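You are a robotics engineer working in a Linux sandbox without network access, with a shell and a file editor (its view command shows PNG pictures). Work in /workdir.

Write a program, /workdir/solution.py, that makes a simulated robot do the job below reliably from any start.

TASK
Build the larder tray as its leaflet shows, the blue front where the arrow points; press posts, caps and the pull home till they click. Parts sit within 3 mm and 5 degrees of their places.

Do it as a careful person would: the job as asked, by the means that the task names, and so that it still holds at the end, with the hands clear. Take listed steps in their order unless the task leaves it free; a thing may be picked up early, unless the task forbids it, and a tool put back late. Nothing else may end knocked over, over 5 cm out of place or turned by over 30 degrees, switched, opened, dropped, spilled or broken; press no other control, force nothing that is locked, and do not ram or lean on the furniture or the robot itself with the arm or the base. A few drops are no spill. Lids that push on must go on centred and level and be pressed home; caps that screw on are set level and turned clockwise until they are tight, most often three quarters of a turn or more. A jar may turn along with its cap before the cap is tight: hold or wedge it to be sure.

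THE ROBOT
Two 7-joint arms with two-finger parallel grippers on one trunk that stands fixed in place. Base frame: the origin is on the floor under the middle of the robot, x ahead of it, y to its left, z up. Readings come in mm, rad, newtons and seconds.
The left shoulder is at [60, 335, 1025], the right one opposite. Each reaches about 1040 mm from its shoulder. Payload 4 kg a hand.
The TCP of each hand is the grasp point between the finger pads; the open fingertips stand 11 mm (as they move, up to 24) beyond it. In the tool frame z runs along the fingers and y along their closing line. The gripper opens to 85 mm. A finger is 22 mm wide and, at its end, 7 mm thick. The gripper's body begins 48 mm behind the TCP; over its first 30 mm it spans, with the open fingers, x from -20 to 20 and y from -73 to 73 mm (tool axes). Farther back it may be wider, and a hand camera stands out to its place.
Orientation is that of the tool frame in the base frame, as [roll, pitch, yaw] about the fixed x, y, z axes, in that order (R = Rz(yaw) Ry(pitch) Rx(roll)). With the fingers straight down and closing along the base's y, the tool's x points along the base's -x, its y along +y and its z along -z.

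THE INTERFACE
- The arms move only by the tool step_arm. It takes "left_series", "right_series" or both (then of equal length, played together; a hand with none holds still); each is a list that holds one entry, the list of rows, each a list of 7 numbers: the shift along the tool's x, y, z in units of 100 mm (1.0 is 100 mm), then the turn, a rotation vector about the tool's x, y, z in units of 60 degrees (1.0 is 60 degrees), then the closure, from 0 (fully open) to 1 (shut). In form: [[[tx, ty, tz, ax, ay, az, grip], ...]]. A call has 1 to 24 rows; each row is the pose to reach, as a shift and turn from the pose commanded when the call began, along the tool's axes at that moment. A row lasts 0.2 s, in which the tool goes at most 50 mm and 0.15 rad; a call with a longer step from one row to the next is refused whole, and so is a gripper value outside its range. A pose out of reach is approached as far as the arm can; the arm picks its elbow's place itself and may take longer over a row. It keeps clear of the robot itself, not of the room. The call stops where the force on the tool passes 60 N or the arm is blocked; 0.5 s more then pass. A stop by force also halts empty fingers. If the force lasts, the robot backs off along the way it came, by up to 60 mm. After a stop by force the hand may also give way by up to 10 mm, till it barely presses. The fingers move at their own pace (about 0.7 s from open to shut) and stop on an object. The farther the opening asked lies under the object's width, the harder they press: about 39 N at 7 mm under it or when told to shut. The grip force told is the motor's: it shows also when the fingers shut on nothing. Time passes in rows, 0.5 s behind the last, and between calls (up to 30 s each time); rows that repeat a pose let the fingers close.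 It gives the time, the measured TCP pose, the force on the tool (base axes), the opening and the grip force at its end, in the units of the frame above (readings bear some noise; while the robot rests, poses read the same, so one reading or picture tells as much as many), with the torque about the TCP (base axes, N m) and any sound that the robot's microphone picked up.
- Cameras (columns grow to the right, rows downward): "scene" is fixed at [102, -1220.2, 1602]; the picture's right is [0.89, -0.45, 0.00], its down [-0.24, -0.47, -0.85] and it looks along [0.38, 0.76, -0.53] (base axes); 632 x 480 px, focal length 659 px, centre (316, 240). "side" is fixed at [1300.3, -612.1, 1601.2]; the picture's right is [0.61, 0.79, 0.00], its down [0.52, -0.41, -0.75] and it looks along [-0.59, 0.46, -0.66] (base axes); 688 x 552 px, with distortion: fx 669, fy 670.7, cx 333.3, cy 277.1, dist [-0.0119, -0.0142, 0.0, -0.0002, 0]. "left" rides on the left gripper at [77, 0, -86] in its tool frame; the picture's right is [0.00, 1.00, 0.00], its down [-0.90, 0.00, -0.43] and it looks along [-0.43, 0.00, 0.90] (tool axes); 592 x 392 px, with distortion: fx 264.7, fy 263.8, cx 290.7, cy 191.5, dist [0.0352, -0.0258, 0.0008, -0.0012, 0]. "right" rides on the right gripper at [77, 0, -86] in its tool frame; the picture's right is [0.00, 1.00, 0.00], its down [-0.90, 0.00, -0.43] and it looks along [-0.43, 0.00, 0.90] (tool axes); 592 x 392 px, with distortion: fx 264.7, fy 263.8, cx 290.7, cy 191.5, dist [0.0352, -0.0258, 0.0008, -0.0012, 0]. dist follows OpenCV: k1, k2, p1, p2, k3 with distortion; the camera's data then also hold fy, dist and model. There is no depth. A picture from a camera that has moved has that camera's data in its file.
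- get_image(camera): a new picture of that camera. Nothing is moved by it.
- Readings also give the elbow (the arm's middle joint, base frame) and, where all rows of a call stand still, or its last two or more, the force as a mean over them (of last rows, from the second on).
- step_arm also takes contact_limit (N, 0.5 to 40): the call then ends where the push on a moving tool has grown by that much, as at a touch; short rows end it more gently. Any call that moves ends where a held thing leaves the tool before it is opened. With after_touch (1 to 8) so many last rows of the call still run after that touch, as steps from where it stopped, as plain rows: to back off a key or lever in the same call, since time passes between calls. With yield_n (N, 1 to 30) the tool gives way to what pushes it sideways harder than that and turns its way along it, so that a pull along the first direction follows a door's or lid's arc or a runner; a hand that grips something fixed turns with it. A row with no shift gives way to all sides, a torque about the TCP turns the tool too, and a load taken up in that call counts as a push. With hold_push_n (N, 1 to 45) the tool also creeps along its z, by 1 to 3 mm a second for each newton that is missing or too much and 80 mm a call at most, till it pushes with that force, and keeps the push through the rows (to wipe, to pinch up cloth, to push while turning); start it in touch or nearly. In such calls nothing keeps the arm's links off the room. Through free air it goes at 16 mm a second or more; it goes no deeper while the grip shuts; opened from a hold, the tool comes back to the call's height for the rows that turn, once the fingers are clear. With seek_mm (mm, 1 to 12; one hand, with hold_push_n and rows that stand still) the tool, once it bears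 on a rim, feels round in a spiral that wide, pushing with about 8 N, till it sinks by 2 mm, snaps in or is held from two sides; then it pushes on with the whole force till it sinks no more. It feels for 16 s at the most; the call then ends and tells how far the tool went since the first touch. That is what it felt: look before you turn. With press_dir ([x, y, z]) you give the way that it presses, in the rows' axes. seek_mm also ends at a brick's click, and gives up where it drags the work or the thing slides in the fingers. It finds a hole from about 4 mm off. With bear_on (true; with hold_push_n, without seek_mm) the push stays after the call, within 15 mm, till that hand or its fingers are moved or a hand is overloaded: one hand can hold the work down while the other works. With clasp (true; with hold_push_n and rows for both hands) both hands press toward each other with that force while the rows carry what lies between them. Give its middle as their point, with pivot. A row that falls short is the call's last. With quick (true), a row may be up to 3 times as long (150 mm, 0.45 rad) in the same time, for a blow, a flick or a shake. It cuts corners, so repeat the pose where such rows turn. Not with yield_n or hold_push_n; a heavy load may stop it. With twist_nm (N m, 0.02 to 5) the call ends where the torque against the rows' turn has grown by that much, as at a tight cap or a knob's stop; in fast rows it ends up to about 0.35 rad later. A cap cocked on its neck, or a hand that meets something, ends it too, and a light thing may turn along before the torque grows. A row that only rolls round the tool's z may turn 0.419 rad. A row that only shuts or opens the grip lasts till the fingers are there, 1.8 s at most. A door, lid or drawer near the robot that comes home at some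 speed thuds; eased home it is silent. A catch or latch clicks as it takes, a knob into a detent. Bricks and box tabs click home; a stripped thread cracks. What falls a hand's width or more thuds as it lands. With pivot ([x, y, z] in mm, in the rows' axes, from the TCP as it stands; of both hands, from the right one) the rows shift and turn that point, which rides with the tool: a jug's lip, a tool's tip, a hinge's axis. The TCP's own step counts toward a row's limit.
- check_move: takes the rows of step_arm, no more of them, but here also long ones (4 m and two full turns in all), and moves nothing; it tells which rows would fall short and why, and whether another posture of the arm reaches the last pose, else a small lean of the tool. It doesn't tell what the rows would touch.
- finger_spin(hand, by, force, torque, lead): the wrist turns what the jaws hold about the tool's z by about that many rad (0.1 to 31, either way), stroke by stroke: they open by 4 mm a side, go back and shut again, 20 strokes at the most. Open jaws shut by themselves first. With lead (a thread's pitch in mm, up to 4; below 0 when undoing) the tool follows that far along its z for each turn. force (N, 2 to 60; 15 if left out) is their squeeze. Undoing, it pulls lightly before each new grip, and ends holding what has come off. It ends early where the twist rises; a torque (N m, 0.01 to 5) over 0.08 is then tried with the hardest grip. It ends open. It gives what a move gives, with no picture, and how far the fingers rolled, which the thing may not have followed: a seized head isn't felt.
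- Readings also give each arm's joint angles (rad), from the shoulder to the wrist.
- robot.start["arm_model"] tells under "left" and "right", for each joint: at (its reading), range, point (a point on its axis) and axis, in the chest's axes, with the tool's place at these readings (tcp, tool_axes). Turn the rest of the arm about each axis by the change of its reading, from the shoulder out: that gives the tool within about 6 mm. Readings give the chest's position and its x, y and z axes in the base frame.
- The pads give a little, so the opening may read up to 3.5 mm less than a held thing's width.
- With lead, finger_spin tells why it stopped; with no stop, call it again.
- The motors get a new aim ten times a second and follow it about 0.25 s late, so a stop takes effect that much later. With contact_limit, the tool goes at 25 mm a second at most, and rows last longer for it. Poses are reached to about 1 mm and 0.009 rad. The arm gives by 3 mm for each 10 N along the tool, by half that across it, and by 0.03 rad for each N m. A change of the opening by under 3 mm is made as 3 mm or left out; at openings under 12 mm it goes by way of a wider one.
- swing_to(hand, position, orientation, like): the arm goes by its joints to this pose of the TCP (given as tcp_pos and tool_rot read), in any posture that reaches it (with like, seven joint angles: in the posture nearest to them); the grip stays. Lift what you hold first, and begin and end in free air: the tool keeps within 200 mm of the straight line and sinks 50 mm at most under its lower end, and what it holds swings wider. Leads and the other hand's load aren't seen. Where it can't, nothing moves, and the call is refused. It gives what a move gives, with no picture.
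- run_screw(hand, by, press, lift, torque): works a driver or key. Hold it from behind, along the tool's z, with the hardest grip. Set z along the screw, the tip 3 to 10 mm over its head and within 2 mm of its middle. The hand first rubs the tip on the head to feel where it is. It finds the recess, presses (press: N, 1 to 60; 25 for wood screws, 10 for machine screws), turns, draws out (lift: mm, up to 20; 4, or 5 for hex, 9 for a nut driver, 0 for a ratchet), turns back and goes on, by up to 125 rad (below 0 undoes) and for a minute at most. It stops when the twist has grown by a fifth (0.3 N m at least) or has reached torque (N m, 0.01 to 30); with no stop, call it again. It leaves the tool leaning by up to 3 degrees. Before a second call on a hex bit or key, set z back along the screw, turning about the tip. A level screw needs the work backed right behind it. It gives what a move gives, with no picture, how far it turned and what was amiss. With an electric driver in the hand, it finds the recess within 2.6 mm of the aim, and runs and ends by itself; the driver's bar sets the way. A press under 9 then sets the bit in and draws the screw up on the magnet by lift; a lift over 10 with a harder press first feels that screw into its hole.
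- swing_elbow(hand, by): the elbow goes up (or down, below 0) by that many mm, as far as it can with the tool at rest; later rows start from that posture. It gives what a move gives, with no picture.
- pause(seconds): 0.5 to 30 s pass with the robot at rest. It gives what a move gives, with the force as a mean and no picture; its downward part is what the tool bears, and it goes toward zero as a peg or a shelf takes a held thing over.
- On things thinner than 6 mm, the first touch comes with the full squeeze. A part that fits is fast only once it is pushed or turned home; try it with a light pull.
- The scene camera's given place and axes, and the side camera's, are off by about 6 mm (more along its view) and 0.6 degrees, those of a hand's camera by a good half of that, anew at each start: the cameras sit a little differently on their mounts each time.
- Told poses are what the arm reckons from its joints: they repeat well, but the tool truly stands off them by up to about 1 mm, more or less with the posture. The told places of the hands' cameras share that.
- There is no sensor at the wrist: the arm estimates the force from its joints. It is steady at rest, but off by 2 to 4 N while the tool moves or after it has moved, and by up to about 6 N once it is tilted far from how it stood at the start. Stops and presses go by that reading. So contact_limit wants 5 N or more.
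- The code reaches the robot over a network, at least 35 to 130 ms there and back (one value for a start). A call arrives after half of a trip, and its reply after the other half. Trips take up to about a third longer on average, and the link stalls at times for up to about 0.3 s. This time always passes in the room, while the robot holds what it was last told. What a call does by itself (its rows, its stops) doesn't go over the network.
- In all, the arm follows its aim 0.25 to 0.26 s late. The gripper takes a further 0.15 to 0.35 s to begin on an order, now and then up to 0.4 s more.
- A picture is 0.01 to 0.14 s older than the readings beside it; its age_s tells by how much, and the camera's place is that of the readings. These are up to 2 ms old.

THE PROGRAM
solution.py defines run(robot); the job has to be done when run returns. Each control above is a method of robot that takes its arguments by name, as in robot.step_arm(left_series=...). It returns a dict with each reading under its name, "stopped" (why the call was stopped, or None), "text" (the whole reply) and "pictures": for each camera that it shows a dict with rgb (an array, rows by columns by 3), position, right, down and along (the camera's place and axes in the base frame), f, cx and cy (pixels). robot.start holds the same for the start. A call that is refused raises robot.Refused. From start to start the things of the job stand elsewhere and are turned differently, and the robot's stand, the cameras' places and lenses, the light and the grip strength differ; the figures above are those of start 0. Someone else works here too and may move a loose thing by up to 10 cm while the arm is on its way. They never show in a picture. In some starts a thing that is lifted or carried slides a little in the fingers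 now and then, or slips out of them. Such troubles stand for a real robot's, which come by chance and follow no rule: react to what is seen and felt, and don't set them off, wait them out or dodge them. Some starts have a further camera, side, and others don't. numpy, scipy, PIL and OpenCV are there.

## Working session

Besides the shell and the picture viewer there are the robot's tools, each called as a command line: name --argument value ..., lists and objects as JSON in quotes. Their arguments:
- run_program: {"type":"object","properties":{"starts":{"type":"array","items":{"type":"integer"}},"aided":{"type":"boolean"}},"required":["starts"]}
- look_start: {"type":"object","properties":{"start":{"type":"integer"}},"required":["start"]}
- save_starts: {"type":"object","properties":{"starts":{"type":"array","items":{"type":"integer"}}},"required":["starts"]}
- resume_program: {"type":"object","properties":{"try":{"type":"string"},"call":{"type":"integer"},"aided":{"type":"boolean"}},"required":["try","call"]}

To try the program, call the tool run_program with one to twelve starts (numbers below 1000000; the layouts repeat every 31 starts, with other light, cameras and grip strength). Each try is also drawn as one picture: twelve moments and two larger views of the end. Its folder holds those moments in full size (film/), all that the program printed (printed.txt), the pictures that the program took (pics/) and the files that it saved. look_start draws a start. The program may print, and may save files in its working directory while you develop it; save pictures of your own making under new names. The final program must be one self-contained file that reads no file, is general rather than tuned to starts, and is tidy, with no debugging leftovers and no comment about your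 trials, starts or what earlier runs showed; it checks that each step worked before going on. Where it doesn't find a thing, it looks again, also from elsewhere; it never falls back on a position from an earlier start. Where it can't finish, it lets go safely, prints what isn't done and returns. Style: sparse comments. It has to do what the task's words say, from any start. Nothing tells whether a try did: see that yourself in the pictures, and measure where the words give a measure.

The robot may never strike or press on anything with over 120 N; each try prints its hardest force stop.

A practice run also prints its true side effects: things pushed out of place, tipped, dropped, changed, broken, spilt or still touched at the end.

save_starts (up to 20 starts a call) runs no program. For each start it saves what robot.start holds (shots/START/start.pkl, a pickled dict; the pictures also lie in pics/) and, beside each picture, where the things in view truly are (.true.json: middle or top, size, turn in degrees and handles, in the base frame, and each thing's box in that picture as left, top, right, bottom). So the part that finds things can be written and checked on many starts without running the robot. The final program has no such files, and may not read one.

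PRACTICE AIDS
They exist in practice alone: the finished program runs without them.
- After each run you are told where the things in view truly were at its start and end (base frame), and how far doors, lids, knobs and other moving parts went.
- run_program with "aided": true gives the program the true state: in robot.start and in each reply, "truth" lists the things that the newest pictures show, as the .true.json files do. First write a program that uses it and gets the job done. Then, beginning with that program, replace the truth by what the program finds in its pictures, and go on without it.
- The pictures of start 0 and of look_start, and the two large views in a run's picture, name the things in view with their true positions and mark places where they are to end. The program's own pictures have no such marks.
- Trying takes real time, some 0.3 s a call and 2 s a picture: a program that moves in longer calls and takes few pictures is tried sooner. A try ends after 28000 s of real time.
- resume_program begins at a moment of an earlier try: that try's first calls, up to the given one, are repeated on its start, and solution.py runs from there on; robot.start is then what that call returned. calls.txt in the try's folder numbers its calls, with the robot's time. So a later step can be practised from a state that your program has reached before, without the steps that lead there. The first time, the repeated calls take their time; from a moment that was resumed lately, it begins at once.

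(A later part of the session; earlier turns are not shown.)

```bash
cd /workdir; cat w/src/b_vis.py
```

```text
# ---------------------------------------------------------------- vision

CAMERA = at(77, 0, -86) @ turn(Y, -25.5) @ turn(Z, 90)
VIEW_SPREAD = spread(0.4, 0.4, 0.4, 0.06, 0.06, 0.06)
EYE_SPREAD = np.r_[spread(4, 4, 4, 0.6, 0.6, 0.6), 0.006, 0.7, 0.7]
EDGE_NOISE = 0.7


class View:
    """A hand camera's picture. The arm's eye corrects its mount and lens, error this one pose."""

    def __init__(self, arm, picture, hands):
        self.arm, self.lens, self.hands = arm, picture, hands
        self.image = np.asarray(picture['rgb'], np.float32)
        self.told = at(*picture['position'])
        axes = np.array([picture['right'], picture['down'], picture['along']], float).T
        self.told[:3, :3] = Rotation.from_matrix(axes).as_matrix()
        self.error = np.zeros(6)

    def imagined(self, tool, hands):
        other = copy.copy(self)
        other.told, other.hands = tool @ CAMERA, hands
        return other

    @property
    def pose(self):
        return self.told @ rigid(self.error) @ rigid(self.arm.eye[:6])

    def project(self, points):
        local = apply(inv(self.pose), points)
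        depth = np.maximum(local[..., 2], 0.6 * np.hypot(local[..., 0], local[..., 1]) + 1e-3)
        x, y = local[..., 0] / depth, local[..., 1] / depth
        k1, k2, p1, p2, k3 = self.lens.get('dist', np.zeros(5))
        r2 = x * x + y * y
        radial = 1 + r2 * (k1 + r2 * (k2 + r2 * k3))
        u = (x * radial + 2 * p1 * x * y + p2 * (r2 + 2 * x * x)) * self.lens['f']
        v = (y * radial + 2 * p2 * x * y + p1 * (r2 + 2 * y * y)) * self.lens.get('fy', self.lens['f'])
        return np.stack([u, v], -1) * (1 + self.arm.eye[6]) + self.arm.eye[7:] + [self.lens['cx'], self.lens['cy']]

    def inside(self, points):
        pixels = self.project(points)
        return ((pixels > 4) & (pixels < np.array(self.image.shape[1::-1]) - 5)).all(-1)

    def sees(self, points, solids):
        eye = self.pose[:3, 3]
        return self.inside(points) & ~hidden(eye, points, self.hands, 2) & ~hidden(eye, points, solids, 0.7)

    def sample(self, pixels, image=None, smooth=cv2.INTER_LINEAR):
        grid = pixels.reshape(len(pixels), -1, 2).astype(np.float32)
        values = cv2.remap(self.image if image is None else image, grid, None, smooth)
        return values.reshape(pixels.shape[:-1] + (-1,))

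    def colour(self, points):
        return self.sample(self.project(points))

    def normals(self, points, directions):
        tangent = self.project(points + 0.1 * directions) - self.project(points)
        return np.stack([tangent[..., 1], -tangent[..., 0]], -1) / (norm(tangent, axis=-1, keepdims=True) + 1e-9)

    def pulls(self, points, normals):
        """Pixels that each edge moves along its normal for a millimetre along x, y and z."""
        pixels = self.project(points)
        return np.stack([((self.project(points + 0.01 * e) - pixels) * normals).sum(1) * 100 for e in np.eye(3)], 1)

    def visible(self, thing, solids):
        """The thing's edge points that this picture shows, and their directions, in its own frame."""
        points, directions = thing.kind.edges
        world = apply(thing.pose, points)
        shown = self.sees(world, solids) & ~hidden(self.pose[:3, 3], world, thing.solids, -0.02)
        rays = apply(inv(thing.pose), self.pose[:3, 3]) - points
        shown &= abs((rays * directions).sum(1)) < 0.985 * norm(rays, axis=1)
        return points[shown], directions[shown]

    def find_edges(self, points, normals, radius, signed):
        """Distance along each normal to the likeliest edge, in pixels, and that edge's contrast."""
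        span = np.arange(-radius - 1, radius + 1.01, 0.25)
        tangents = normals[:, ::-1] * [-1, 1]
        grid = (self.project(points)[:, None, None] + span[:, None, None] * normals[:, None, None]
                + np.array([-1, 0, 1])[:, None] * tangents[:, None, None])
        profile = self.sample(grid, smooth=cv2.INTER_CUBIC).mean(2)
        change = profile[:, 4:] - profile[:, :-4]
        slope = np.maximum(change.mean(2), 0) if signed else norm(change, axis=2) / math.sqrt(3)
        before, here, after, span = slope[:, :-2], slope[:, 1:-1], slope[:, 2:], span[3:-3]
        score = np.where((here >= before) & (here > after), np.sqrt(here) * np.exp(-(span / radius) ** 2), 0)
        best = np.arange(len(points)), score.argmax(1)
        bend = np.minimum(before[best] - 2 * here[best] + after[best], -1e-6)
        found = score[best] > 0
        return (span[best[1]] + 0.125 * (before[best] - after[best]) / bend) * found, here[best] * found


def wrench(points, pulls, frame):
    local = pulls @ frame[:3, :3]
    return np.c_[local, np.cross(apply(inv(frame), points), local)]


def adjust(views, groups, solids, radii, calibrate=False):
    """Fits the edges of things in the views and returns the share of each thing's edges that match.

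    A group is (things that move as one, a frame, their spread in it); solids(thing) may hide a thing.
    """
    arms = list(dict.fromkeys(view.arm for view in views)) if calibrate else []
    blocks = ([([view], view.error, VIEW_SPREAD) for view in views] + [([arm], arm.eye, EYE_SPREAD) for arm in arms]
              + [(things, np.zeros(6), np.maximum(sigma, 1e-6)) for things, _, sigma in groups])
    ends = np.cumsum([len(value) for _, value, _ in blocks])
    slot = {owner: slice(end - len(value), end) for (owners, value, _), end in zip(blocks, ends) for owner in owners}
    state, sigma = (np.concatenate([block[k] for block in blocks]) for k in (1, 2))
    frames = {thing: frame for things, frame, _ in groups for thing in things}
    first = {thing: thing.pose for thing in frames}
    for k, radius in enumerate(np.repeat(radii, 2)):
        if k % 6 == 0:
            shown = {(view, thing): view.visible(thing, solids(thing)) for view in views for thing in frames}
        normal, right = np.diag(sigma ** -2), -state / sigma ** 2
        matches = {thing: [] for thing in frames}
        for (view, thing), (points, directions) in shown.items():
            if not len(points):
                continue
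            points = apply(thing.pose, points)
            normals = view.normals(points, directions @ thing.pose[:3, :3].T)
            offsets, contrast = view.find_edges(points, normals, radius, thing.kind.bright)
            pulls = view.pulls(points, normals)
            rows = np.zeros((len(points), len(state)))
            rows[:, slot[view]] = -wrench(points, pulls, view.pose)
            rows[:, slot[thing]] = wrench(points, pulls, frames[thing])
            if calibrate:
                zoom = ((view.project(points) - [view.lens['cx'], view.lens['cy']]) * normals).sum(1)
                rows[:, slot[view.arm]] = np.c_[rows[:, slot[view]], zoom, normals]
            weight = contrast ** 2 / (contrast ** 2 + 36) / (1 + (offsets / (radius / 4)) ** 2) / EDGE_NOISE ** 2
            normal += rows.T @ (rows * weight[:, None])
            right += rows.T @ (offsets * weight)
            matches[thing] += list((abs(offsets) < 0.7) & (contrast > 3))
        state = state + np.linalg.solve(normal, right)
        for view in views:
            view.error = state[slot[view]]
        for arm in arms:
            arm.eye = state[slot[arm]]
        for thing, frame in frames.items():
            thing.pose = about(frame, rigid(state[slot[thing]])) @ first[thing]
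    return {thing: sum(hits) / (len(hits) + 5) for thing, hits in matches.items()}


def doubt(views, thing, solids):
    """How far off the thing's corners may be after a fit in these views."""
    normal = np.diag(spread(5, 5, 5, 5, 5, 5) ** -2)
    for view in views:
        points, directions = view.visible(thing, solids)
        points = apply(thing.pose, points)
        rows = wrench(points, view.pulls(points, view.normals(points, directions @ thing.pose[:3, :3].T)), thing.pose)
        normal += rows.T @ rows / EDGE_NOISE ** 2
    rows = wrench(np.repeat(thing.kind.corners, 3, 0), np.tile(np.eye(3), (8, 1)), np.eye(4))
    return math.sqrt(np.trace(rows @ inv(normal) @ rows.T) / 8)


def search(views, thing, solids, frame, sigma, rounds=6):
    """Moves the thing, within its spread, to where its edges lie best on those of the pictures."""
    rng = np.random.default_rng(0)
    evidence = []
    for view in views:
        points, directions = view.visible(thing, solids)
        if len(points):
            keep = rng.permutation(len(points))[:220]
            points = apply(thing.pose, points[keep])
            normals = view.normals(points, directions[keep] @ thing.pose[:3, :3].T)
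            soft = cv2.GaussianBlur(view.image, None, 0.6)
            slopes = [cv2.Sobel(soft, cv2.CV_32F, dx, 1 - dx, scale=0.125) for dx in (1, 0)]
            evidence.append((view, points, normals.astype(np.float32), slopes))
    best = np.zeros(6)
    for k in range(rounds):
        tries = best + rng.normal(size=(600, 6)) * (rng.random((600, 6)) < (0.8, 0.4)[k % 2]) * (1.2, 0.8, 0.3)[k % 3]
        tries[0] = best
        motions = about(frame, rigid(tries * sigma))
        score = -0.4 * (tries ** 2).sum(1)
        for view, points, normals, slopes in evidence:
            pixels = view.project(points @ motions[:, :3, :3].transpose(0, 2, 1) + motions[:, None, :3, 3])
            slope = sum(view.sample(pixels, slopes[c]) * normals[:, c, None] for c in (0, 1))
            slope = np.maximum(slope.mean(2), 0) if thing.kind.bright else norm(slope, axis=2) / math.sqrt(3)
            score += (slope / (slope + 8)).sum(1)
        best = tries[score.argmax()]
    thing.pose = about(frame, rigid(best * sigma)) @ thing.pose


def plan_view(view, frame, xs, ys):
    """The picture as seen from straight above the frame's xy plane (rows along x), and its points."""
    points = apply(frame, np.stack([*np.meshgrid(xs, ys, indexing='ij'), np.zeros((len(xs), len(ys)))], -1))
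    return view.colour(points), points


def blueness(rgb):
    return (rgb[..., 2] - rgb[..., 0]) / (rgb[..., 2] + rgb[..., 0] + 10)


def guess_base(view):
    """Rough pose of the white plate, from its outline and its arrow."""
    best, span = (-1, None), np.arange(-220, 221, 4.0)
    x, y = np.meshgrid(span, span, indexing='ij')
    for height in (738, 768, 798):
        image, points = plan_view(view, at(z=height), np.arange(280, 1150, 4.0), np.arange(-800, 800, 4.0))
        white = image.min(2)
        for yaw in range(-90, 90, 5):
            c, s = math.cos(yaw * DEG), math.sin(yaw * DEG)
            outside = np.maximum(abs(c * x + s * y) - 105, abs(c * y - s * x) - 165)
            inner, rim = (outside < 0) & (outside > -40), (outside > 0) & (outside < 25)
            score = cv2.filter2D(white, -1, (inner / inner.sum() - rim / rim.sum()).astype(np.float32))
            peak = np.unravel_index(score.argmax(), score.shape)
            if score[peak] > best[0]:
                best = score[peak], at(*points[peak]) @ turn(Z, yaw)
    arrow = [(x, y, 0) for x in range(-65, -24, 4) for y in range(75, 136, 4)]
    return max((best[1], best[1] @ turn(Z, 180)), key=lambda pose: blueness(view.colour(apply(pose, arrow))).std())


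def greyness(view, frame):
    """Per pixel: 0 for the colour of the wood, 1 for the grey of the gripper and the caps."""
    tint = blueness(cv2.GaussianBlur(view.image, None, 0.8))
    wood = apply(frame, [(x, y, TABLE_TOP) for x in range(-215, 200, 10) for y in range(-590, 591, 10)])
    warm = np.percentile(view.sample(view.project(wood[view.inside(wood)]), tint), 25)
    grey = max(np.median(tint[-len(tint) // 10:]), warm + 0.12)
    return np.clip((tint - warm) / (grey - warm), 0, 1).astype(np.float32)


def grey_spots(view, frame, solids):
    """Places on the table where the picture shows something grey of about a cap's size."""
    _, points = plan_view(view, frame @ at(z=TABLE_TOP), np.arange(-222, 210, 2.0), np.arange(-594, 595, 2.0))
    rays = view.pose[:3, 3] - points
    points = points + rays / rays[..., Z:] * (BOARD_TOP - TABLE_TOP + 4)
    mask = (view.sample(view.project(points), greyness(view, frame))[..., 0] > 0.55) & view.inside(points)
    mask[mask] = view.sees(points[mask], solids)
    count, labels = cv2.connectedComponents(cv2.morphologyEx(mask.astype(np.uint8), cv2.MORPH_OPEN, np.ones((5, 5))))
    blobs = [points[labels == k] for k in range(1, count)]
    return [blob.mean(0) for blob in blobs if len(blob) > 50 and np.ptp(blob, axis=0).max() < 90]


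def guess_cap(views, spot, frame):
    """Pose of a cap-shaped box near the spot that is grey within and whose edges lie on those of the pictures."""
    rng, half, faces = np.random.default_rng(0), (CAP.high - CAP.low) / 2, CUBE_EDGES.mean(1)
    points = (faces[:, None] + np.linspace(-0.8, 0.8, 5)[:, None] * (CUBE_EDGES[:, :1] - faces[:, None])) * half
    greys = [greyness(view, frame) for view in views]
    poses = at(*spot) @ rigid(np.c_[rng.normal(size=(20000, 3)) * 5, Rotation.random(20000, random_state=0).as_rotvec()])
    for size in np.geomspace(1, 0.06, 14):
        axes, centres, score = poses[:, :3, :3], poses[:, :3, 3], 0
        for view, grey in zip(views, greys):
            pixels = view.project(np.einsum('nij,epj->nepi', axes, points) + centres[:, None, None])
            middle = view.project(centres[:, None, None])
            shown = (np.einsum('nji,nj->ni', axes, view.pose[:3, 3] - centres)[:, None] * faces > half).any(2)
            tangent = pixels[:, :, -1:] - pixels[:, :, :1]
            length = norm(tangent, axis=-1) + 1e-6
            soft = cv2.GaussianBlur(np.log(view.image.mean(2) + 15), None, 0.6 + 2 * size)
            slope = view.sample(pixels, np.dstack(np.gradient(soft)) * np.float32(1.1 + 2 * size))
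            slope = abs(slope[..., 1] * tangent[..., 1] - slope[..., 0] * tangent[..., 0]) / length
            score += ((slope / (slope + 0.04) - 0.3) * length * shown[..., None]).sum((1, 2)) / 1500
            score += np.minimum(view.sample(middle + 0.88 * (pixels - middle), grey), 0.7).mean((1, 2, 3))
        best = poses[np.argsort(-score)[:max(10, int(300 * size))]]
        shake = rigid(rng.normal(size=(3000, 6)) * spread(2.5, 2.5, 2.5, 12, 12, 12) * size)
        poses = np.concatenate([best, best[rng.integers(len(best), size=3000)] @ shake])
    return poses[0] @ at(z=-half[Z])


def right_way_up(views, pose):
    """The cap's pose or its flipped one, by whether the face that is seen best has the hole."""
    def facing(pair):
        eye = apply(inv(pair[1]), pair[0].pose[:3, 3])
        return eye[Z] / norm(eye)
    view, pose = max(itertools.product(views, (pose, pose @ CAP_FLIP)), key=facing)
    face = view.colour(apply(pose, [[(x, y, CAP.top) for x in range(-7, 8)] for y in range(-7, 8)])).mean(2)
    dark, usual = np.percentile(cv2.blur(face, (2, 2)), (6, 70))
    return pose @ CAP_FLIP if dark < 0.75 * usual else pose
```

```bash
cd /workdir; cat w/src/c_arm.py
```

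```text
# ---------------------------------------------------------------- the arms

UPPER_ARM, FOREARM, HAND, REACH = 420.8, 314.4, 309.5, 728
SHOULDER_STIFFNESS = 6e5    # N mm / rad
PARK_JOINTS = [0, 0.12, 0, 1.92, 0, 0.66, 0]


def tip(opening):
    """How far the fingertips stand beyond the TCP."""
    return math.sqrt(57.5 ** 2 - (opening / 2 - 5.7) ** 2) - 33


@functools.lru_cache(None)
def hand_solids(opening):
    """The hand's boxes in the tool frame; the last one holds the camera."""
    h, t = opening / 2, tip(opening)
    swing = math.acos((h - 5.7) / 57.5) - 56.8 * DEG
    solids = []
    for s in SIGNS:
        knuckle, joint = (0, s * (30.6 + 31.7 * math.cos(swing)), 31.7 * math.sin(swing) - 83.5), (0, s * (h + 25.5), t - 49)
        solids += [boxes((-11, 11, s * h, s * (h + 8), t - 38, t)),
                   beam((0, s * (h + 7), t - 4), joint, 9, 6), beam(joint, knuckle, 14, 7),
                   beam((0, s * (h + 7.5), t - 38), (0, s * 13, -78), 20, 7), beam(knuckle, (0, s * 30, -84), 8, 9)]
    return np.concatenate(solids + [boxes(
        (-20, 20, -43, 43, -100, -48), (-39, 39, -27, 27, -200, -85), (-27, 27, -39, 39, -200, -85),
        (-46, 46, -46, 46, -350, -200), (30, 76, -47, 47, -168, -138), (35, 103, -14, 14, -118, -79))])


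def above(tool, height):
    """The pose, raised in the plane of the finger pads."""
    up = np.array([0, 0, 1]) - tool[Z, Y] * tool[:3, Y]
    return at(*height * up / norm(up)) @ tool


def aimed(target, distance, orientation):
    """Tool pose that shows the target a little above the picture's middle, clear of the fingers."""
    return at(*(target - apply(orientation @ CAMERA, [0, -0.1 * distance, distance]))) @ orientation


class Link:
    """Calls the robot's controls and listens for clicks."""

    def __init__(self, robot):
        self.robot, self.start, self.clicked = robot, robot.start, False

    def __call__(self, control, **arguments):
        try:
            reply = getattr(self.robot, control)(**arguments)
        except self.robot.Refused as refusal:
            raise Setback(f'{control} was refused: {refusal}') from None
        self.clicked |= bool(re.search('heard:.*(snap|click)', reply['text']))
        return reply


class Arm:
    def __init__(self, robot, name):
        self.robot, self.name = robot, name
        self.side = 1 if name == 'left' else -1
        joints = robot.start['arm_model'][name]['point']
        self.shoulder = np.add(robot.start['chest position'], [joints[0][0], joints[0][1], joints[1][2]])
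        self.park = at(self.shoulder[0] + 420, self.shoulder[1] + 160 * self.side, self.shoulder[2] + 20) @ lean(25)
        self.eye = np.zeros(9)
        self.closure = 0.0
        self.load = self.hold = None
        self.read(robot.start)
        self.aim = self.pose

    def read(self, reply):
        self.pose = at(*reply[f'{self.name}_tcp_pos'])
        self.pose[:3, :3] = Rotation.from_euler('xyz', reply[f'{self.name}_tool_rot']).as_matrix()
        self.force = np.array(reply[f'{self.name}_ft_force'])
        self.opening = float(np.clip(reply[f'{self.name}_opening'], 0, 85))
        self.joints = np.array(reply[f'{self.name}_joint angles'])
        self.elbow = np.array(reply[f'{self.name}_elbow'])
        if self.load:
            self.load.pose = self.pose @ self.hold

    def hand(self, tool=None, opening=None):
        return (self.pose if tool is None else tool) @ hand_solids(round(self.opening if opening is None else opening))

    def body(self, tool):
        held = [tool @ self.hold @ self.load.kind.solids] if self.load else []
        return np.concatenate([self.hand(tool), *held])

    def links(self, tool=None):
        """Boxes of the upper arm and forearm, as they stand or as they would for a tool pose."""
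        elbow = self.elbow if tool is None else self.elbow_for(tool)
        wrist = apply(self.pose if tool is None else tool, [0, 0, -HAND])
        return np.concatenate([beam(self.shoulder, elbow, 55, 55), beam(elbow, wrist, 50, 50)])

    def whole(self, tool):
        return np.concatenate([self.body(tool), self.links(tool)])

    def stretch(self, tool):
        return tool[:3, 3] - HAND * tool[:3, 2] - self.shoulder

    def elbow_for(self, tool):
        line = self.stretch(tool)
        length = min(norm(line), REACH)
        line /= norm(line)
        up = np.array([0, 0, 1]) - line[Z] * line
        out = (UPPER_ARM ** 2 - FOREARM ** 2 + length ** 2) / (2 * length)
        return self.shoulder + out * line + math.sqrt(max(0, UPPER_ARM ** 2 - out ** 2)) * up / norm(up)

    def reaches(self, tool):
        return 290 < norm(self.stretch(tool)) <= REACH

    def strain(self, tool):
        """How far the wrist must bend upward, bend in all, and twist, in degrees."""
        line = self.stretch(tool)
        fore = (self.shoulder + line - self.elbow_for(tool)) / FOREARM
        hinge = np.array([-line[Y], line[X], 0]) / math.hypot(line[X], line[Y])
        local = np.array([np.cross(fore, hinge), -hinge, fore]) @ tool[:3, :3]
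        return (math.asin(np.clip(local[0, 2], -1, 1)) / DEG, math.acos(np.clip(local[2, 2], -1, 1)) / DEG,
                abs(math.atan2(local[1, 0] - local[0, 1], local[0, 0] + local[1, 1])) / DEG)

    def easy(self, tool):
        if not self.reaches(tool):
            return False
        upward, bend, twist = self.strain(tool)
        return upward < 50 and bend < 108 and twist < 125

    def effort(self, tool):
        upward, _, twist = self.strain(tool)
        slant = math.acos(np.clip(-tool[Z, Z], -1, 1)) / DEG
        return 0.15 * max(0, upward + 10) + 0.15 * max(0, twist - 45) + 0.8 * max(0, slant - 52)

    def drawn_in(self, tool):
        """The pose, shifted level towards the shoulder as far as needed to be in reach."""
        line = self.stretch(tool)
        excess = max(0, 1 - math.sqrt(max(0, REACH ** 2 - line[Z] ** 2)) / math.hypot(line[X], line[Y]))
        return at(*-excess * line[:2]) @ tool

    def sunk(self, tool, force):
        """The pose to aim at for a downward push at this one: the arm gives way about its shoulder."""
        x, y = tool[:2, 3] - self.shoulder[:2]
        frame = at(*self.shoulder) @ turn(Z, math.atan2(y, x) / DEG)
        return about(frame, turn(Y, force * math.hypot(x, y) / SHOULDER_STIFFNESS / DEG)) @ tool

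    def series(self, poses):
        rows = [[*map(float, between(self.aim, pose) / spread(100, 100, 100, 60, 60, 60)), self.closure] for pose in poses]
        return {f'{self.name}_series': [rows]}

    def can_follow(self, poses):
        text = self.robot('check_move', **self.series(poses[::-math.ceil(len(poses) / 24)][::-1]))['text']
        shortfalls = re.findall(r'short by ([\d.]+) mm and ([\d.]+) rad', text)
        return 'at its end' not in text and all(float(mm) < 3 and float(rad) < 0.02 for mm, rad in shortfalls)

    def tangled(self):
        return self.joints[5] < 0 or (abs(self.joints[[2, 4, 6]]) > [1.3, 1.1, 2.2]).any()

    def move(self, *poses, speed=40, rest=1, touching=False, **options):
        """Goes through the poses in straight lines. Returns True if a contact limit ended the move."""
        rows = [row for a, b in zip((self.aim, *poses), poses) for row in steps(a, b, speed, 8.2)]
        rows += rows[-1:] * rest
        for first in range(0, len(rows), 24):
            chunk = rows[first:first + 24]
            reply = self.robot('step_arm', **self.series(chunk), **options)
            self.read(reply)
            short = 'out of reach' in reply['text'] and apart(self.pose, chunk[-1])[0] > 1.5
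            self.aim = self.pose if reply['stopped'] or short else chunk[-1]
            if self.load and self.opening < self.load.kind.thick - 4.5:
                name, self.load = self.load.name, None
                raise Setback(f'{name} slipped out of the fingers')
            if reply['stopped'] and 'contact_limit' in options:
                return True
            if reply['stopped'] or short:
                raise Setback(f'the {self.name} arm was stopped ({reply["stopped"] or "out of reach"})')
        if rest and not touching:
            # The robot's own aim is not told: follow it through the readings, averaging out joint friction.
            distance, angle = apart(self.aim, self.pose)
            self.aim = self.aim @ rigid(between(self.aim, self.pose) * (1 if distance > 1.5 or angle > 0.5 else 0.4))
        return False

    def jaws(self, opening):
        self.closure = float(np.clip(1 - opening / 85, 0, 1))
        self.move(self.aim, rest=0)
        if abs(self.opening - opening) > 3:
            self.move(self.aim, rest=2, touching=True)

    def open_wide(self):
        if self.opening < 80 and not self.load:
            self.jaws(85)

    def swing_home(self):
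        orientation = Rotation.from_matrix(self.park[:3, :3]).as_euler('xyz')
        self.read(self.robot('swing_to', hand=self.name, position=self.park[:3, 3].tolist(),
                             orientation=orientation.tolist(), like=PARK_JOINTS))
        self.aim = self.pose
```

```bash
cd /workdir; sed -n 1,420p w/src/d_job.py
```

```text
# ---------------------------------------------------------------- grips

HOVER = 14    # over the first gate, where a held part is measured
POOR_MATCH, GOOD_MATCH = 0.45, 0.72    # shares of a part's edges that are found where they should be
LOOKOUTS = [(-150, -330), (-150, -60), (20, -470), (160, 0), (140, -330), (-150, 300), (20, 470), (140, 330)]


@dataclass
class Plan:
    cost: float
    arm: Arm
    approach: np.ndarray    # tool pose in the part's frame, before and
    grip: np.ndarray        # after the jaws have shut
    opening: float
    goal: np.ndarray


@functools.lru_cache(None)
def grip_pose(kind, pitch, depth):
    """Tool pose in the part's frame with the pads centred on it, and the middle of their contact."""
    length = tip(kind.thick)
    tool = at(0, 0, kind.top - depth + 11 * abs(math.sin(pitch * DEG))) @ lean(pitch) @ at(z=-length)
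    pad = apply(tool, [(x, 0, length - z) for x in np.linspace(-11, 11, 12) for z in np.linspace(0, 37, 25)])
    patch = pad[(pad[:, Z] < kind.top) & (pad[:, Z] > kind.low[Z])].mean(0)
    return at(-patch[X]) @ tool, at(z=patch[Z])


def grips(kind):
    """Yields (cost, tool pose in the part's frame, middle of the contact)."""
    sides = [turn(Z, angle) for angle in ((0, 180) if len(kind.turns) < 4 else kind.turns)]
    sides += [CAP_FLIP @ side for side in sides if kind is CAP]
    for pitch, depth, offset, side in itertools.product(kind.pitches, kind.depths, kind.offsets, sides):
        tool, patch = grip_pose(kind, pitch, depth)
        move = side @ at(offset)
        yield 0.3 * abs(pitch - 20) + 0.3 * abs(offset) + 26 * (1 - depth / kind.depths[0]), move @ tool, move @ patch


def over_seat(arm, kind, seat, hold, height):
    """Tool pose that holds the part at a height over its seat, or None if that is out of reach.

    At the arm's full stretch a long part leans towards the robot, as far as its play allows.
    """
    engaged = np.clip(kind.gates[-1] - height, 0, kind.top)
    for roll in np.arange(0, math.atan2(kind.play, max(engaged, 12)) / DEG + 0.01, 0.25):
        for sign in SIGNS:
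            tool = at(z=height) @ seat @ about(at(z=engaged / 2), turn(X, sign * roll)) @ inv(hold)
            if arm.reaches(tool):
                return tool
    return None


def release_height(arm, kind, seat, hold, world):
    """How far down the hand can go with the part; a pane slides the rest of the way in its grooves."""
    for height in range(0, 66 if kind is PANE else 1, 3):
        tool = over_seat(arm, kind, seat, hold, height)
        if tool is not None and gap(arm.hand(tool, kind.thick + 9), world) > (5 if kind is PANE else 1.5):
            return height
    return None


def delivery_cost(arm, kind, seat, grip, world, room):
    hover = over_seat(arm, kind, seat, inv(grip), kind.gates[0] + HOVER + 10)
    height = release_height(arm, kind, seat, inv(grip), world) if hover is not None and arm.easy(hover) else None
    if height is None:
        return math.inf
    last = over_seat(arm, kind, seat, inv(grip), height)
    room = min(room, gap(arm.hand(last, kind.thick + 9), world))
    return 0.5 * height + 3 * apart(seat @ grip, last)[1] + 2 * max(0, 6 - room) + arm.effort(last)


# ---------------------------------------------------------------- the job

class Job:
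    def __init__(self, robot):
        self.robot = Link(robot)
        self.arms = [Arm(self.robot, 'left'), Arm(self.robot, 'right')]
        self.base = Thing('base', BASE)
        self.fixtures = Thing('fixtures', FIXTURES)
        self.parts = [Thing(name, kind, None, home, seat) for name, kind, home, seat in LEAFLET]
        self.last_view = {}
        self.handled = None
        self.tried = []    # tool poses at which the present step has gripped already

    def other(self, arm):
        return self.arms[arm is self.arms[0]]

    def solids(self, *without):
        things = [self.base, self.fixtures, *self.parts]
        return np.concatenate([boxes((0, 1, 0, 1, 0, 1))] + [t.solids for t in things if t.pose is not None and t not in without])

    # -------- moving

    def route(self, arm, goal):
        """Poses that lead to the goal clear of everything: straight, or up, across and down."""
        other = self.other(arm)
        world, rival = self.solids(arm.load), np.concatenate([other.hand(), other.links()])

        def room(tool):
            body = arm.whole(tool)
            return min(gap(body, world), gap(body, rival) - 12)

        def leg(a, b, needed):
            poses = [arm.drawn_in(pose) for pose in steps(a, b, 13, 2.7)]
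            return poses[2::3] + poses[-1:] if all(room(pose) > needed for pose in poses[::-1]) else None

        start = arm.aim
        tight = min(12, room(start) - 1), np.clip(gap(arm.body(goal), world) - 1, 1, 12)
        if room(arm.drawn_in(goal)) <= tight[1]:
            return None
        low = min(start[2, 3], goal[2, 3])
        for height in low + np.arange(0, 360, 20):
            a, b = (at(z=max(0, height - pose[2, 3])) @ pose for pose in (start, goal))
            across = room(arm.drawn_in(a)) > 12 and leg(a, b, 12)
            legs = across and [leg(start, a, tight[0]), across, leg(b, goal, tight[1])]
            if legs and all(legs):
                return legs[0][:len(legs[0]) * (height > start[2, 3])] + across + legs[2][:len(legs[2]) * (height > goal[2, 3])]
        return None

    def try_travel(self, arm, goal):
        if max(apart(arm.aim, goal)) < 1:
            return True
        poses = self.route(arm, goal)
        if not poses or not arm.can_follow(poses):
            return False
        arm.move(*poses, speed=48)
        return True

    def travel(self, arm, goal):
        if self.try_travel(arm, goal):
            return
        for each in (self.other(arm), arm):
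            if each is arm or not each.load:
                self.park(each)
                if self.try_travel(arm, goal):
                    return
        raise Setback(f'no free way for the {arm.name} arm')

    def park(self, arm):
        """Takes the arm out of the way and gives it its plain posture."""
        arrived = self.try_travel(arm, arm.park)
        if not arrived:
            rise = at(z=max(0, arm.park[2, 3] - arm.aim[2, 3]))
            if not any(self.try_travel(arm, arm.drawn_in(at(-back, arm.side * out) @ rise @ arm.aim))
                       for back, out in ((100, 150), (100, 0), (0, 0), (0, -100))):
                raise Setback(f'the {arm.name} arm cannot withdraw')
        if not arm.load and (not arrived or abs(arm.joints[[2, 4, 6]]).max() > 0.9):
            arm.swing_home()

    # -------- looking

    def hands(self, arm):
        return np.concatenate([arm.hand()[:-1], self.other(arm).hand(), self.other(arm).links()])

    def look(self, arm):
        for _ in range(3):
            picture = self.robot('get_image', camera=arm.name)['pictures'][arm.name]
            if norm(picture['position'] - (arm.pose @ CAMERA)[:3, 3]) < 1.8:
                break
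            arm.read(self.robot('pause', seconds=0.5))
        self.last_view[arm] = View(arm, picture, self.hands(arm))
        return self.last_view[arm]

    def overlook(self, point, distance):
        """A picture of the place from above, by the nearer hand if it can get there."""
        for arm in sorted(self.arms, key=lambda arm: norm(arm.shoulder - point)):
            self.park(self.other(arm))
            for pitch in (20, 35):
                if self.try_travel(arm, arm.drawn_in(aimed(point, distance, lean(pitch)))):
                    arm.open_wide()
                    return self.look(arm)
        raise Setback('no hand can look over the table')

    def close_ups(self, point):
        """Pictures of a small thing from up to three sides."""
        arm = min(self.arms, key=lambda arm: norm(arm.shoulder - point))
        world, options, views, rays = self.solids(), [], [], []
        for bearing, roll, pitch in itertools.product((-50, -25, 0, 25, 50), (-35, 0, 35), (5, 25, 45, 60)):
            tool = aimed(point, 160, turn(Z, bearing) @ turn(X, roll) @ lean(pitch))
            eye = (tool @ CAMERA)[:3, 3]
            if (arm.easy(tool) and gap(arm.hand(tool, 85), world) > 20
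                    and not hidden(eye, point + CUBE * [10, 10, 2] + [0, 0, 4], world, 0).any()):
                options.append((tool, (eye - point) / norm(eye - point)))

        def cost(option):
            tool, ray = option
            alike = sum(max(0, 55 - math.acos(min(1, ray @ other)) / DEG) for other in rays)
            return arm.effort(tool) + 0.1 * apart(arm.aim, tool)[1] + 60 * abs(ray[Z] - 0.83) + alike

        self.park(self.other(arm))
        while options and len(views) < 3:
            options.sort(key=cost)
            tool, ray = options.pop(0)
            if self.try_travel(arm, tool):
                arm.open_wide()
                views.append(self.look(arm))
                rays.append(ray)
        return views

    def locate_cap(self, spot):
        """The pose of the cap that lies at the spot, or None."""
        views = self.close_ups(spot)
        if len(views) < 2:
            return None
        cap = Thing('cap', CAP, guess_cap(views, spot, self.base.pose))
        share = adjust(views, [([cap], cap.pose, spread(2, 2, 2, 4, 4, 4))], self.solids, (2.5, 2, 1.5))[cap]
        drop = min(np.arange(-6, 6.1, 0.25), key=lambda z: abs(gap(at(z=-z) @ cap.solids, self.solids())))
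        return right_way_up(views, at(z=-drop) @ cap.pose) if share > 0.55 and abs(drop) < 5 else None

    def loose_caps(self):
        """Looks over the table for the caps whose place is not known; returns those whose place then is."""
        caps = [part for part in self.parts if part.kind is CAP and not part.done]
        lost = [cap for cap in caps if cap.pose is None]
        for x, y in LOOKOUTS:
            if lost:
                view = self.overlook(apply(self.base.pose, [x, y, BOARD_TOP]), 330)
                for spot in grey_spots(view, self.base.pose, self.solids()):
                    if lost and all(norm(cap.centre - spot) > 20 for cap in caps if cap not in lost):
                        lost[0].pose = self.locate_cap(spot)
                        lost = [cap for cap in caps if cap.pose is None]
        return [cap for cap in caps if cap not in lost]

    def sort_panels(self):
        """Takes the blue one of the two panels for the front. Their top edges show the colour best."""
        back, front = [part for part in self.parts if part.kind is PANEL]
        edge = [[(x, y, PANEL.top) for y in (-2, 0, 2)] for x in range(-70, 41, 5)]
        for distance in (240, 300, 200):
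            view = self.overlook((back.centre + front.centre) / 2 + [-20, 0, 45], distance)
            lead = np.median(np.subtract(*(blueness(view.colour(apply(p.pose, edge))).max(1) for p in (front, back))))
            if lead < -0.06:
                back.home, front.home, back.pose, front.pose = front.home, back.home, front.pose, back.pose
            if abs(lead) > 0.06:
                return
        raise Setback('the blue front was not found')

    def find_base(self):
        for arm in self.arms:
            arm.jaws(85)
            arm.swing_home()
        for arm, x, inward in [(arm, x, inward) for x, inward in ((110, 370), (40, 170)) for arm in self.arms]:
            self.travel(arm, at(x, -arm.side * inward, 30) @ arm.park)
            views = [self.look(arm)]
            self.base.pose = guess_base(views[0])
            search(views, self.base, self.solids(self.base), self.base.pose, spread(5, 5, 12, 0, 0, 2))
            group = [self.base], self.base.pose, spread(9, 9, 20, 0, 0, 3)
            if adjust(views, [group], self.solids, (5, 3, 2))[self.base] > 0.6:
                return views
            self.base.pose = None
            self.park(arm)
        raise Setback('the base plate was not found')

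    def calibrate(self):
        """Finds the base plate and, from several views of it, how each camera sits on its hand."""
        views = self.find_base()
        for rise, enough in ((0, 0.7), (40, 0.6)):
            self.lay_out()
            middle = self.base.pose[:3, 3]
            for arm in self.arms:
                spun = [at(*middle + [-75, 40 * arm.side, 165]) @ lean(8) @ turn(Z, spin) for spin in (-60, 60)]
                for tool in [aimed(middle, 280, lean(25)), *spun, aimed(middle, 270, lean(55))]:
                    if self.try_travel(arm, at(z=rise) @ tool):
                        views.append(self.look(arm))
                self.park(arm)
            group = [self.base], self.base.pose, spread(9, 9, 9, 0, 0, 1)
            share = adjust(views, [group], self.solids, (12, 9, 7, 5, 3, 2, 1.5), calibrate=True)[self.base]
            if share > enough and len(views) > 8:
                return self.lay_out()
        raise Setback('the cameras could not be calibrated')

    def lay_out(self):
        self.fixtures.pose = self.base.pose
        for part in self.parts:
            if part.done or part.home is not None:
                part.pose = self.base.pose @ (part.seat if part.done else part.home)

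    def tray(self):
        """The base and the posts that are fast in it, as a group to fit."""
        posts = [part for part in self.parts if part.done and part.kind is POST]
        return [self.base, *posts], self.base.pose, spread(0.8, 0.8, 0, 0, 0, 0.2)

    def fit(self, views, part, frame, sigma, enough=POOR_MATCH):
        """Fits a part near its expected pose, together with the tray; tells whether it was there."""
        adjust(views, [self.tray()], self.solids, (4, 2))
        expected = part.pose
        best = enough, expected
        for widen in (1, 3, 7):
            part.pose = expected
            search(views, part, self.solids(part), frame, sigma * widen, 3 + 3 * widen)
            share = adjust(views, [self.tray(), ([part], frame, sigma * widen)], self.solids, (2.5, 2, 1.5))[part]
            if share > best[0] + 0.03:
                best = share, part.pose
            if best[0] > GOOD_MATCH:
                break
        part.pose = best[1]
        return best[0] > enough

    def measure(self, arm):
        """Finds how the held part sits in the fingers."""
        part = arm.load
        views = [self.look(each) for each in self.arms]
        if not self.fit(views, part, arm.pose @ at(z=12), spread(2.5, 0.6, 2.5, 0.5, 2, 0.4)):
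            raise Setback(f'{part.name} was not seen in the fingers')
        arm.hold = inv(arm.pose) @ part.pose

    def watch(self, arm, part, tools):
        """Sends the other hand to where its camera best shows the part that arm holds at these poses."""
        helper, world = self.other(arm), self.solids(part)
        ghosts = [Thing(part.name, part.kind, tool @ arm.hold) for tool in tools]
        busy = [np.concatenate([arm.hand(tool), arm.links(tool)]) for tool in tools]
        own = [self.last_view[arm].imagined(tool, arm.hand(tool)[:-1]) for tool in tools]
        taken = np.concatenate([*busy, *(ghost.solids for ghost in ghosts), arm.hand(at(z=60) @ tools[0]), arm.links()])
        target, options = np.mean([ghost.centre for ghost in ghosts], 0), []
        for bearing, pitch, distance in itertools.product(range(-30, 106, 15), (48, 60, 72), (210, 260, 330)):
            tool = aimed(target, distance, lean(pitch, -helper.side * bearing))
            hand = helper.hand(tool, 85)
            if helper.easy(tool) and gap(hand, world) > 15 and gap(np.concatenate([hand, helper.links(tool)]), taken) > 30:
                views = [self.last_view[helper].imagined(tool, np.concatenate([hand[:-1], b])) for b in busy]
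                options.append((sum(doubt(pair, ghost, world) for *pair, ghost in zip(own, views, ghosts)), tool))
        helper.open_wide()
        if not any(self.try_travel(helper, tool) for _, tool in sorted(options, key=lambda option: option[0])[:20]):
            raise Setback(f'{part.name} cannot be watched')

    # -------- handling

    def seats(self, part):
        return [(0, part.seat @ turn(Z, angle)) for angle in part.kind.turns]

    def resting_places(self):
        """Free places on the board for a cap: upright or, at a price, on its edge."""
        turns = [turn(Z, angle) for angle in CAP.turns]
        on_edge = [a @ at(6, 0, CAP.high[X]) @ turn(Y, -90) @ b for a in turns for b in turns]
        spots = [at(-150, y, BOARD_TOP) for y in range(-360, 361, 60)]
        return [(price + 0.04 * abs(spot[1, 3] - best), spot @ pose) for spot in spots
                if gap(self.base.pose @ spot @ boxes((-25, 25, -38, 38, 2, 30)), self.solids()) > 0
                for price, best, poses in ((0, 0, turns), (60, -300, on_edge)) for pose in poses]

    def plan(self, part, goals, world=None):
        """The easiest way to take the part to one of the goals, each a price and a pose in the kit's frame."""
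        kind, options, best = part.kind, [], Plan(math.inf, *[None] * 5)
        world = self.solids(part) if world is None else world
        for (cost, grip, patch), arm, roll in itertools.product(grips(kind), self.arms, kind.rolls):
            tool = part.pose @ about(patch, turn(X, roll)) @ grip
            if tool[Z, Z] < -0.3 and arm.easy(tool) and arm.reaches(above(tool, 60)):
                again = sum(max(apart(tool, earlier)) < 18 for earlier in self.tried)
                options.append((cost + 1.5 * abs(roll) + arm.effort(tool) + 10 * again, arm, tool, grip,
                                kind.thick + 9 + 0.3 * abs(roll)))
        for first, arm, tool, grip, opening in sorted(options, key=lambda option: option[0]):
            if first >= best.cost:
                break
            room = min(gap(arm.hand(above(tool, up), width), world) for up, width in ((0, opening), (0, kind.thick), (25, opening)))
            if room < 1.5 or gap(arm.whole(above(tool, 60)), self.other(arm).whole(self.other(arm).park)) < 35:
                continue
            for price, goal in goals:
                seat = self.base.pose @ goal
                if (seat @ grip)[Z, Z] < -0.3 and norm(arm.stretch(seat @ grip)) < REACH + 30:
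                    swing = apart(tool, seat @ grip)[1]
                    cost = first + price + 0.05 * swing
                    cost += delivery_cost(arm, kind, seat, grip, world, room) if swing < 140 and cost < best.cost else math.inf
                    if cost < best.cost:
                        best = Plan(cost, arm, inv(part.pose) @ tool, grip, opening, goal)
        return best

    def pick(self, part, goals):
        """Looks at the part from just above, grips it and lifts it. Returns the arm and the goal it suits."""
        sigma = spread(1.2, 1.2, 0.3, 0.3, 0.3, 1) if part.kind is CAP else spread(2.5, 1.5, 0.3, 0, 0, 0.7)
        self.handled = part
        for _ in range(3):
            plan, before = self.plan(part, goals), part.pose
            arm = plan.arm
            if not arm:
                raise Setback(f'{part.name} cannot be gripped')
            self.park(self.other(arm))
            if arm.tangled():
                self.park(arm)
            self.travel(arm, above(part.pose @ plan.approach, 60))
            arm.jaws(plan.opening)
            if not self.fit([self.look(arm)], part, at(*part.centre) if part.kind is CAP else part.pose, sigma):
                raise Setback(f'{part.name} was not found')
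            if max(apart(before, part.pose)) < 5:
                break
        tool, over = part.pose @ plan.approach, at(z=max(part.kind.gates) + HOVER) @ self.base.pose @ plan.goal @ plan.grip
        self.tried.append(tool)
        lifted = at(z=max(0, over[Z, 3] - arm.aim[Z, 3])) @ arm.aim
        if not arm.can_follow([arm.drawn_in(pose) for pose in steps(lifted, over, 48, 8.2)]):
            self.park(arm)
            raise Setback(f'the wrist could not carry {part.name} from there')
        arm.move(above(tool, 30), speed=20, rest=0)
        if arm.move(tool, speed=10, contact_limit=10):
            raise Setback(f'the fingers met something at {part.name}')
        arm.jaws(0)
        if not -3.5 < arm.opening - part.kind.thick < 1:
            arm.jaws(plan.opening)
            raise Setback(f'{part.name} was missed')
        arm.load, arm.hold = part, inv(plan.grip)
        if arm.move(at(z=28) @ arm.aim, speed=10, contact_limit=8):
            arm.move(tool, speed=5, touching=True)
            self.let_go(arm)
            raise Setback(f'{part.name} is stuck')
        return arm, plan.goal

    def height(self, part, goal):
        """How far the higher end of the part stands over the goal."""
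        ends = [(x, 0, 0) for x in (part.kind.low[X], part.kind.high[X])]
        return apply(inv(self.base.pose @ goal) @ part.pose, ends)[:, Z].max()

    def place(self, arm, goal, gates):
        """Lowers the held part to the goal, seeing that it passes each gate, and lets go."""
        part, kind = arm.load, arm.load.kind

        def tool(height, x=0.0, y=0.0, skew=0.0):
            seat = self.base.pose @ goal @ at(x, y) @ turn(Z, skew / max(kind.high[X], 40) / DEG)
            pose = over_seat(arm, kind, seat, arm.hold, height)
            return arm.drawn_in(at(z=height) @ seat @ inv(arm.hold)) if pose is None else pose

        def passed(gate):
            self.measure(arm)
            return self.height(part, goal) < gate - 1.8

        hover, lowest = max(gates, default=8) + HOVER, min(gates, default=8) - 5
        self.travel(arm, tool(hover))
        self.watch(arm, part, [tool(hover), tool(lowest)])
```

```bash
cd /workdir; sed -n 421,900p w/src/d_job.py
```

```text
        for _ in range(3):
            self.measure(arm)
            distance, angle = apart(arm.aim, tool(hover))
            arm.move(tool(hover), speed=10)
            if distance < 2.5 and angle < 1:
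                break
        for gate in gates:
            for attempt in range(8):
                if attempt:
                    arm.move(at(z=7) @ arm.aim, speed=4, rest=0)
                arm.move(tool(gate + 2), speed=8, rest=2)
                arm.move(tool(gate - 5), speed=1.5, touching=True)
                if passed(gate):
                    break
                if attempt:
                    sizes = np.linspace(0.5, 1.5 + 0.4 * attempt, 22)
                    arm.move(*[tool(gate - 4.5, s * math.cos(k + attempt), s * math.sin(k + attempt), s * math.sin(0.45 * k))
                               for k, s in enumerate(sizes)], tool(gate - 4.5), touching=True)
                    if passed(gate):
                        break
            else:
                raise Setback(f'{part.name} does not go in')
        end = release_height(arm, kind, self.base.pose @ goal, arm.hold, self.solids(part))
        end = end or (-1 if kind is not PANE or end == 0 else lowest - 7)
        arm.move(*[tool(h) for h in np.linspace(lowest, end, 3 + int((lowest - end) / 5))], speed=8, touching=True)
        self.let_go(arm)
        part.pose = self.base.pose @ goal

    def let_go(self, arm):
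        opening, arm.load = arm.load.kind.thick + 9, None
        arm.jaws(opening)
        arm.move(arm.drawn_in(above(arm.aim, 50)), speed=15)

    def put_back(self, arm):
        """Returns the held part to its holder."""
        part, grip = arm.load, inv(arm.hold)

        def cost(goal):
            seat = self.base.pose @ goal
            return 0.05 * apart(arm.aim, seat @ grip)[1] + delivery_cost(arm, part.kind, seat, grip, self.solids(part), 6)

        self.place(arm, min((part.home @ turn(Z, angle) for angle in part.kind.turns), key=cost), part.kind.holder)

    def set_down(self, arm):
        """Lowers the held part to the table beside the board and lets go."""
        spots = [self.base.pose @ at(x, 510 * arm.side, 120) for x in (-40, -120, 40)]
        spot = max(spots, key=lambda spot: gap(spot @ boxes((-30, 30, -30, 30, -140, 0)), self.solids(arm.load), 8))
        self.travel(arm, arm.drawn_in(at(*spot[:3, 3] - arm.load.centre) @ arm.aim))
        arm.move(arm.drawn_in(at(z=-160) @ arm.aim), speed=10, contact_limit=6)
        self.let_go(arm)

    def seated(self, part):
        if part.pose is None:
            return False
        distance, angle = min((apart(self.base.pose @ seat, part.pose) for _, seat in self.seats(part)), key=sum)
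        unpressed = 2.3 * bool(part.kind.button)
        return distance < 2.2 + unpressed and angle < 4 + unpressed and self.height(part, part.seat) < 2 + unpressed

    def check(self, part):
        """Looks whether the part sits in its seat."""
        if not self.fit([self.look(arm) for arm in self.arms], part, part.pose, spread(1, 1, 2, 1.5, 1, 0.5)):
            raise Setback(f'{part.name} is not in its place')
        if not self.seated(part):
            raise Setback(f'{part.name} does not sit right')

    def press(self, part):
        """Presses on the part with shut fingertips till it clicks."""
        point, world = apply(part.pose, part.kind.button), self.solids(part)
        options = [(arm, at(*point) @ lean(pitch, heading(self.base.pose) - arm.side * yaw) @ at(11, 0, -tip(0)))
                   for arm in self.arms for pitch in range(15, 55, 5) for yaw in (0, 45, 90)]
        options = [(arm, tool) for arm, tool in options
                   if arm.easy(at(z=25) @ tool) and arm.reaches(tool) and gap(arm.hand(tool, 0), world) > 1.5]
        if not options:
            raise Setback(f'{part.name} cannot be pressed')
        arm, tool = min(options, key=lambda option: sum(apart(option[0].aim, option[1])))
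        self.travel(arm, at(z=25) @ tool)
        arm.jaws(0)
        arm.move(at(z=2) @ tool, speed=8)
        light = arm.sunk(tool, 9)
        arm.move(light, speed=3, touching=True)
        for force in range(17, 68, 5):
            if not self.robot.clicked:
                arm.move(*[arm.sunk(tool, force)] * 2, light, speed=49, touching=True)
        arm.move(at(z=1) @ tool, at(z=40) @ tool, speed=10)
        if not self.robot.clicked:
            raise Setback(f'{part.name} did not click')

    # -------- the steps

    def regrip(self, cap):
        """Sets a cap down in a better place or position."""
        self.place(*self.pick(cap, self.resting_places()), gates=())
        spot, cap.pose = cap.centre, None
        cap.pose = self.locate_cap(spot)

    def clear_caps(self):
        """Moves the caps that no hand could take once the tray stands."""
        tray = self.base.pose @ boxes((-104, 104, -164, 164, 0, 110))
        world = np.concatenate([self.fixtures.solids, tray])
        for cap in self.loose_caps():
            if not self.plan(cap, self.resting_places(), world).arm and self.plan(cap, self.resting_places()).arm:
                self.regrip(cap)

    def choose_cap(self, part):
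        """The caps are all alike: lets the one that is easiest to bring to this seat be the part."""
        for _ in range(4):
            costs = {cap: self.plan(cap, self.seats(part)).cost for cap in self.loose_caps()}
            if not costs:
                raise Setback(f'{part.name} was not found')
            cap = min(costs, key=costs.get)
            if costs[cap] < math.inf:
                part.pose, cap.pose = cap.pose, part.pose
                return
            self.regrip(max(costs, key=lambda cap: cap.pose[Z, Z]))
        raise Setback(f'{part.name} cannot be brought to its post')

    def mount(self, part):
        self.handled = part
        if not self.seated(part):
            if part.kind is CAP:
                self.choose_cap(part)
            arm, part.seat = self.pick(part, self.seats(part))
            self.robot.clicked = False
            self.place(arm, part.seat, part.kind.gates)
            self.check(part)
        if part.kind.button:
            if not self.robot.clicked:
                self.press(part)
            part.pose = self.base.pose @ part.seat
        part.done = True

    def find_again(self, part):
        """Looks for the part where it was last, in its seat and in its holder."""
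        places = [part.pose] + [self.base.pose @ place for place in (part.seat, part.home) if place is not None]
        for place in [place for place in places if place is not None]:
            part.pose = place
            views = [self.overlook(part.centre + [0, 40 * side, 0], 200) for side in SIGNS]
            if self.fit(views, part, part.pose, spread(1.5, 1.5, 2, 1.5, 1, 1), GOOD_MATCH - 0.1):
                return
        part.pose = None
        if part.kind is not CAP:
            raise Setback(f'{part.name} is lost')

    def recover(self):
        """Frees the hands and finds out where the part is now."""
        for arm in self.arms:
            if gap(arm.body(arm.pose), self.solids(arm.load)) < 15:
                arm.move(arm.drawn_in(above(arm.aim, 30)), speed=10, contact_limit=15)
            if arm.load and arm.load.kind is CAP:
                self.set_down(arm)
            elif arm.load:
                self.put_back(arm)
        if self.handled:
            self.find_again(self.handled)

    def persist(self, step, tries=6):
        """Tries a step till it works, and puts things in order after each setback."""
        self.handled, self.tried = None, []
        for attempt in range(tries):
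            try:
                if attempt:
                    self.recover()
                return step()
            except Setback as setback:
                print(f'Setback: {setback}')
        raise Setback('too many setbacks in one step')

    def build(self):
        self.calibrate()
        self.persist(self.sort_panels)
        self.persist(self.clear_caps)
        for part in self.parts:
            self.persist(functools.partial(self.mount, part))

    def withdraw(self, arm):
        if arm.load:
            self.set_down(arm)
        self.park(arm)


def run(robot):
    job = Job(robot)
    for step in (job.build, *(functools.partial(job.withdraw, arm) for arm in job.arms)):
        try:
            step()
        except Exception as error:
            print(f'Stopped: {error}')
    missing = [part.name for part in job.parts if not part.done]
    print(f'Not done: {", ".join(missing)}' if missing else 'The tray is built.')
```

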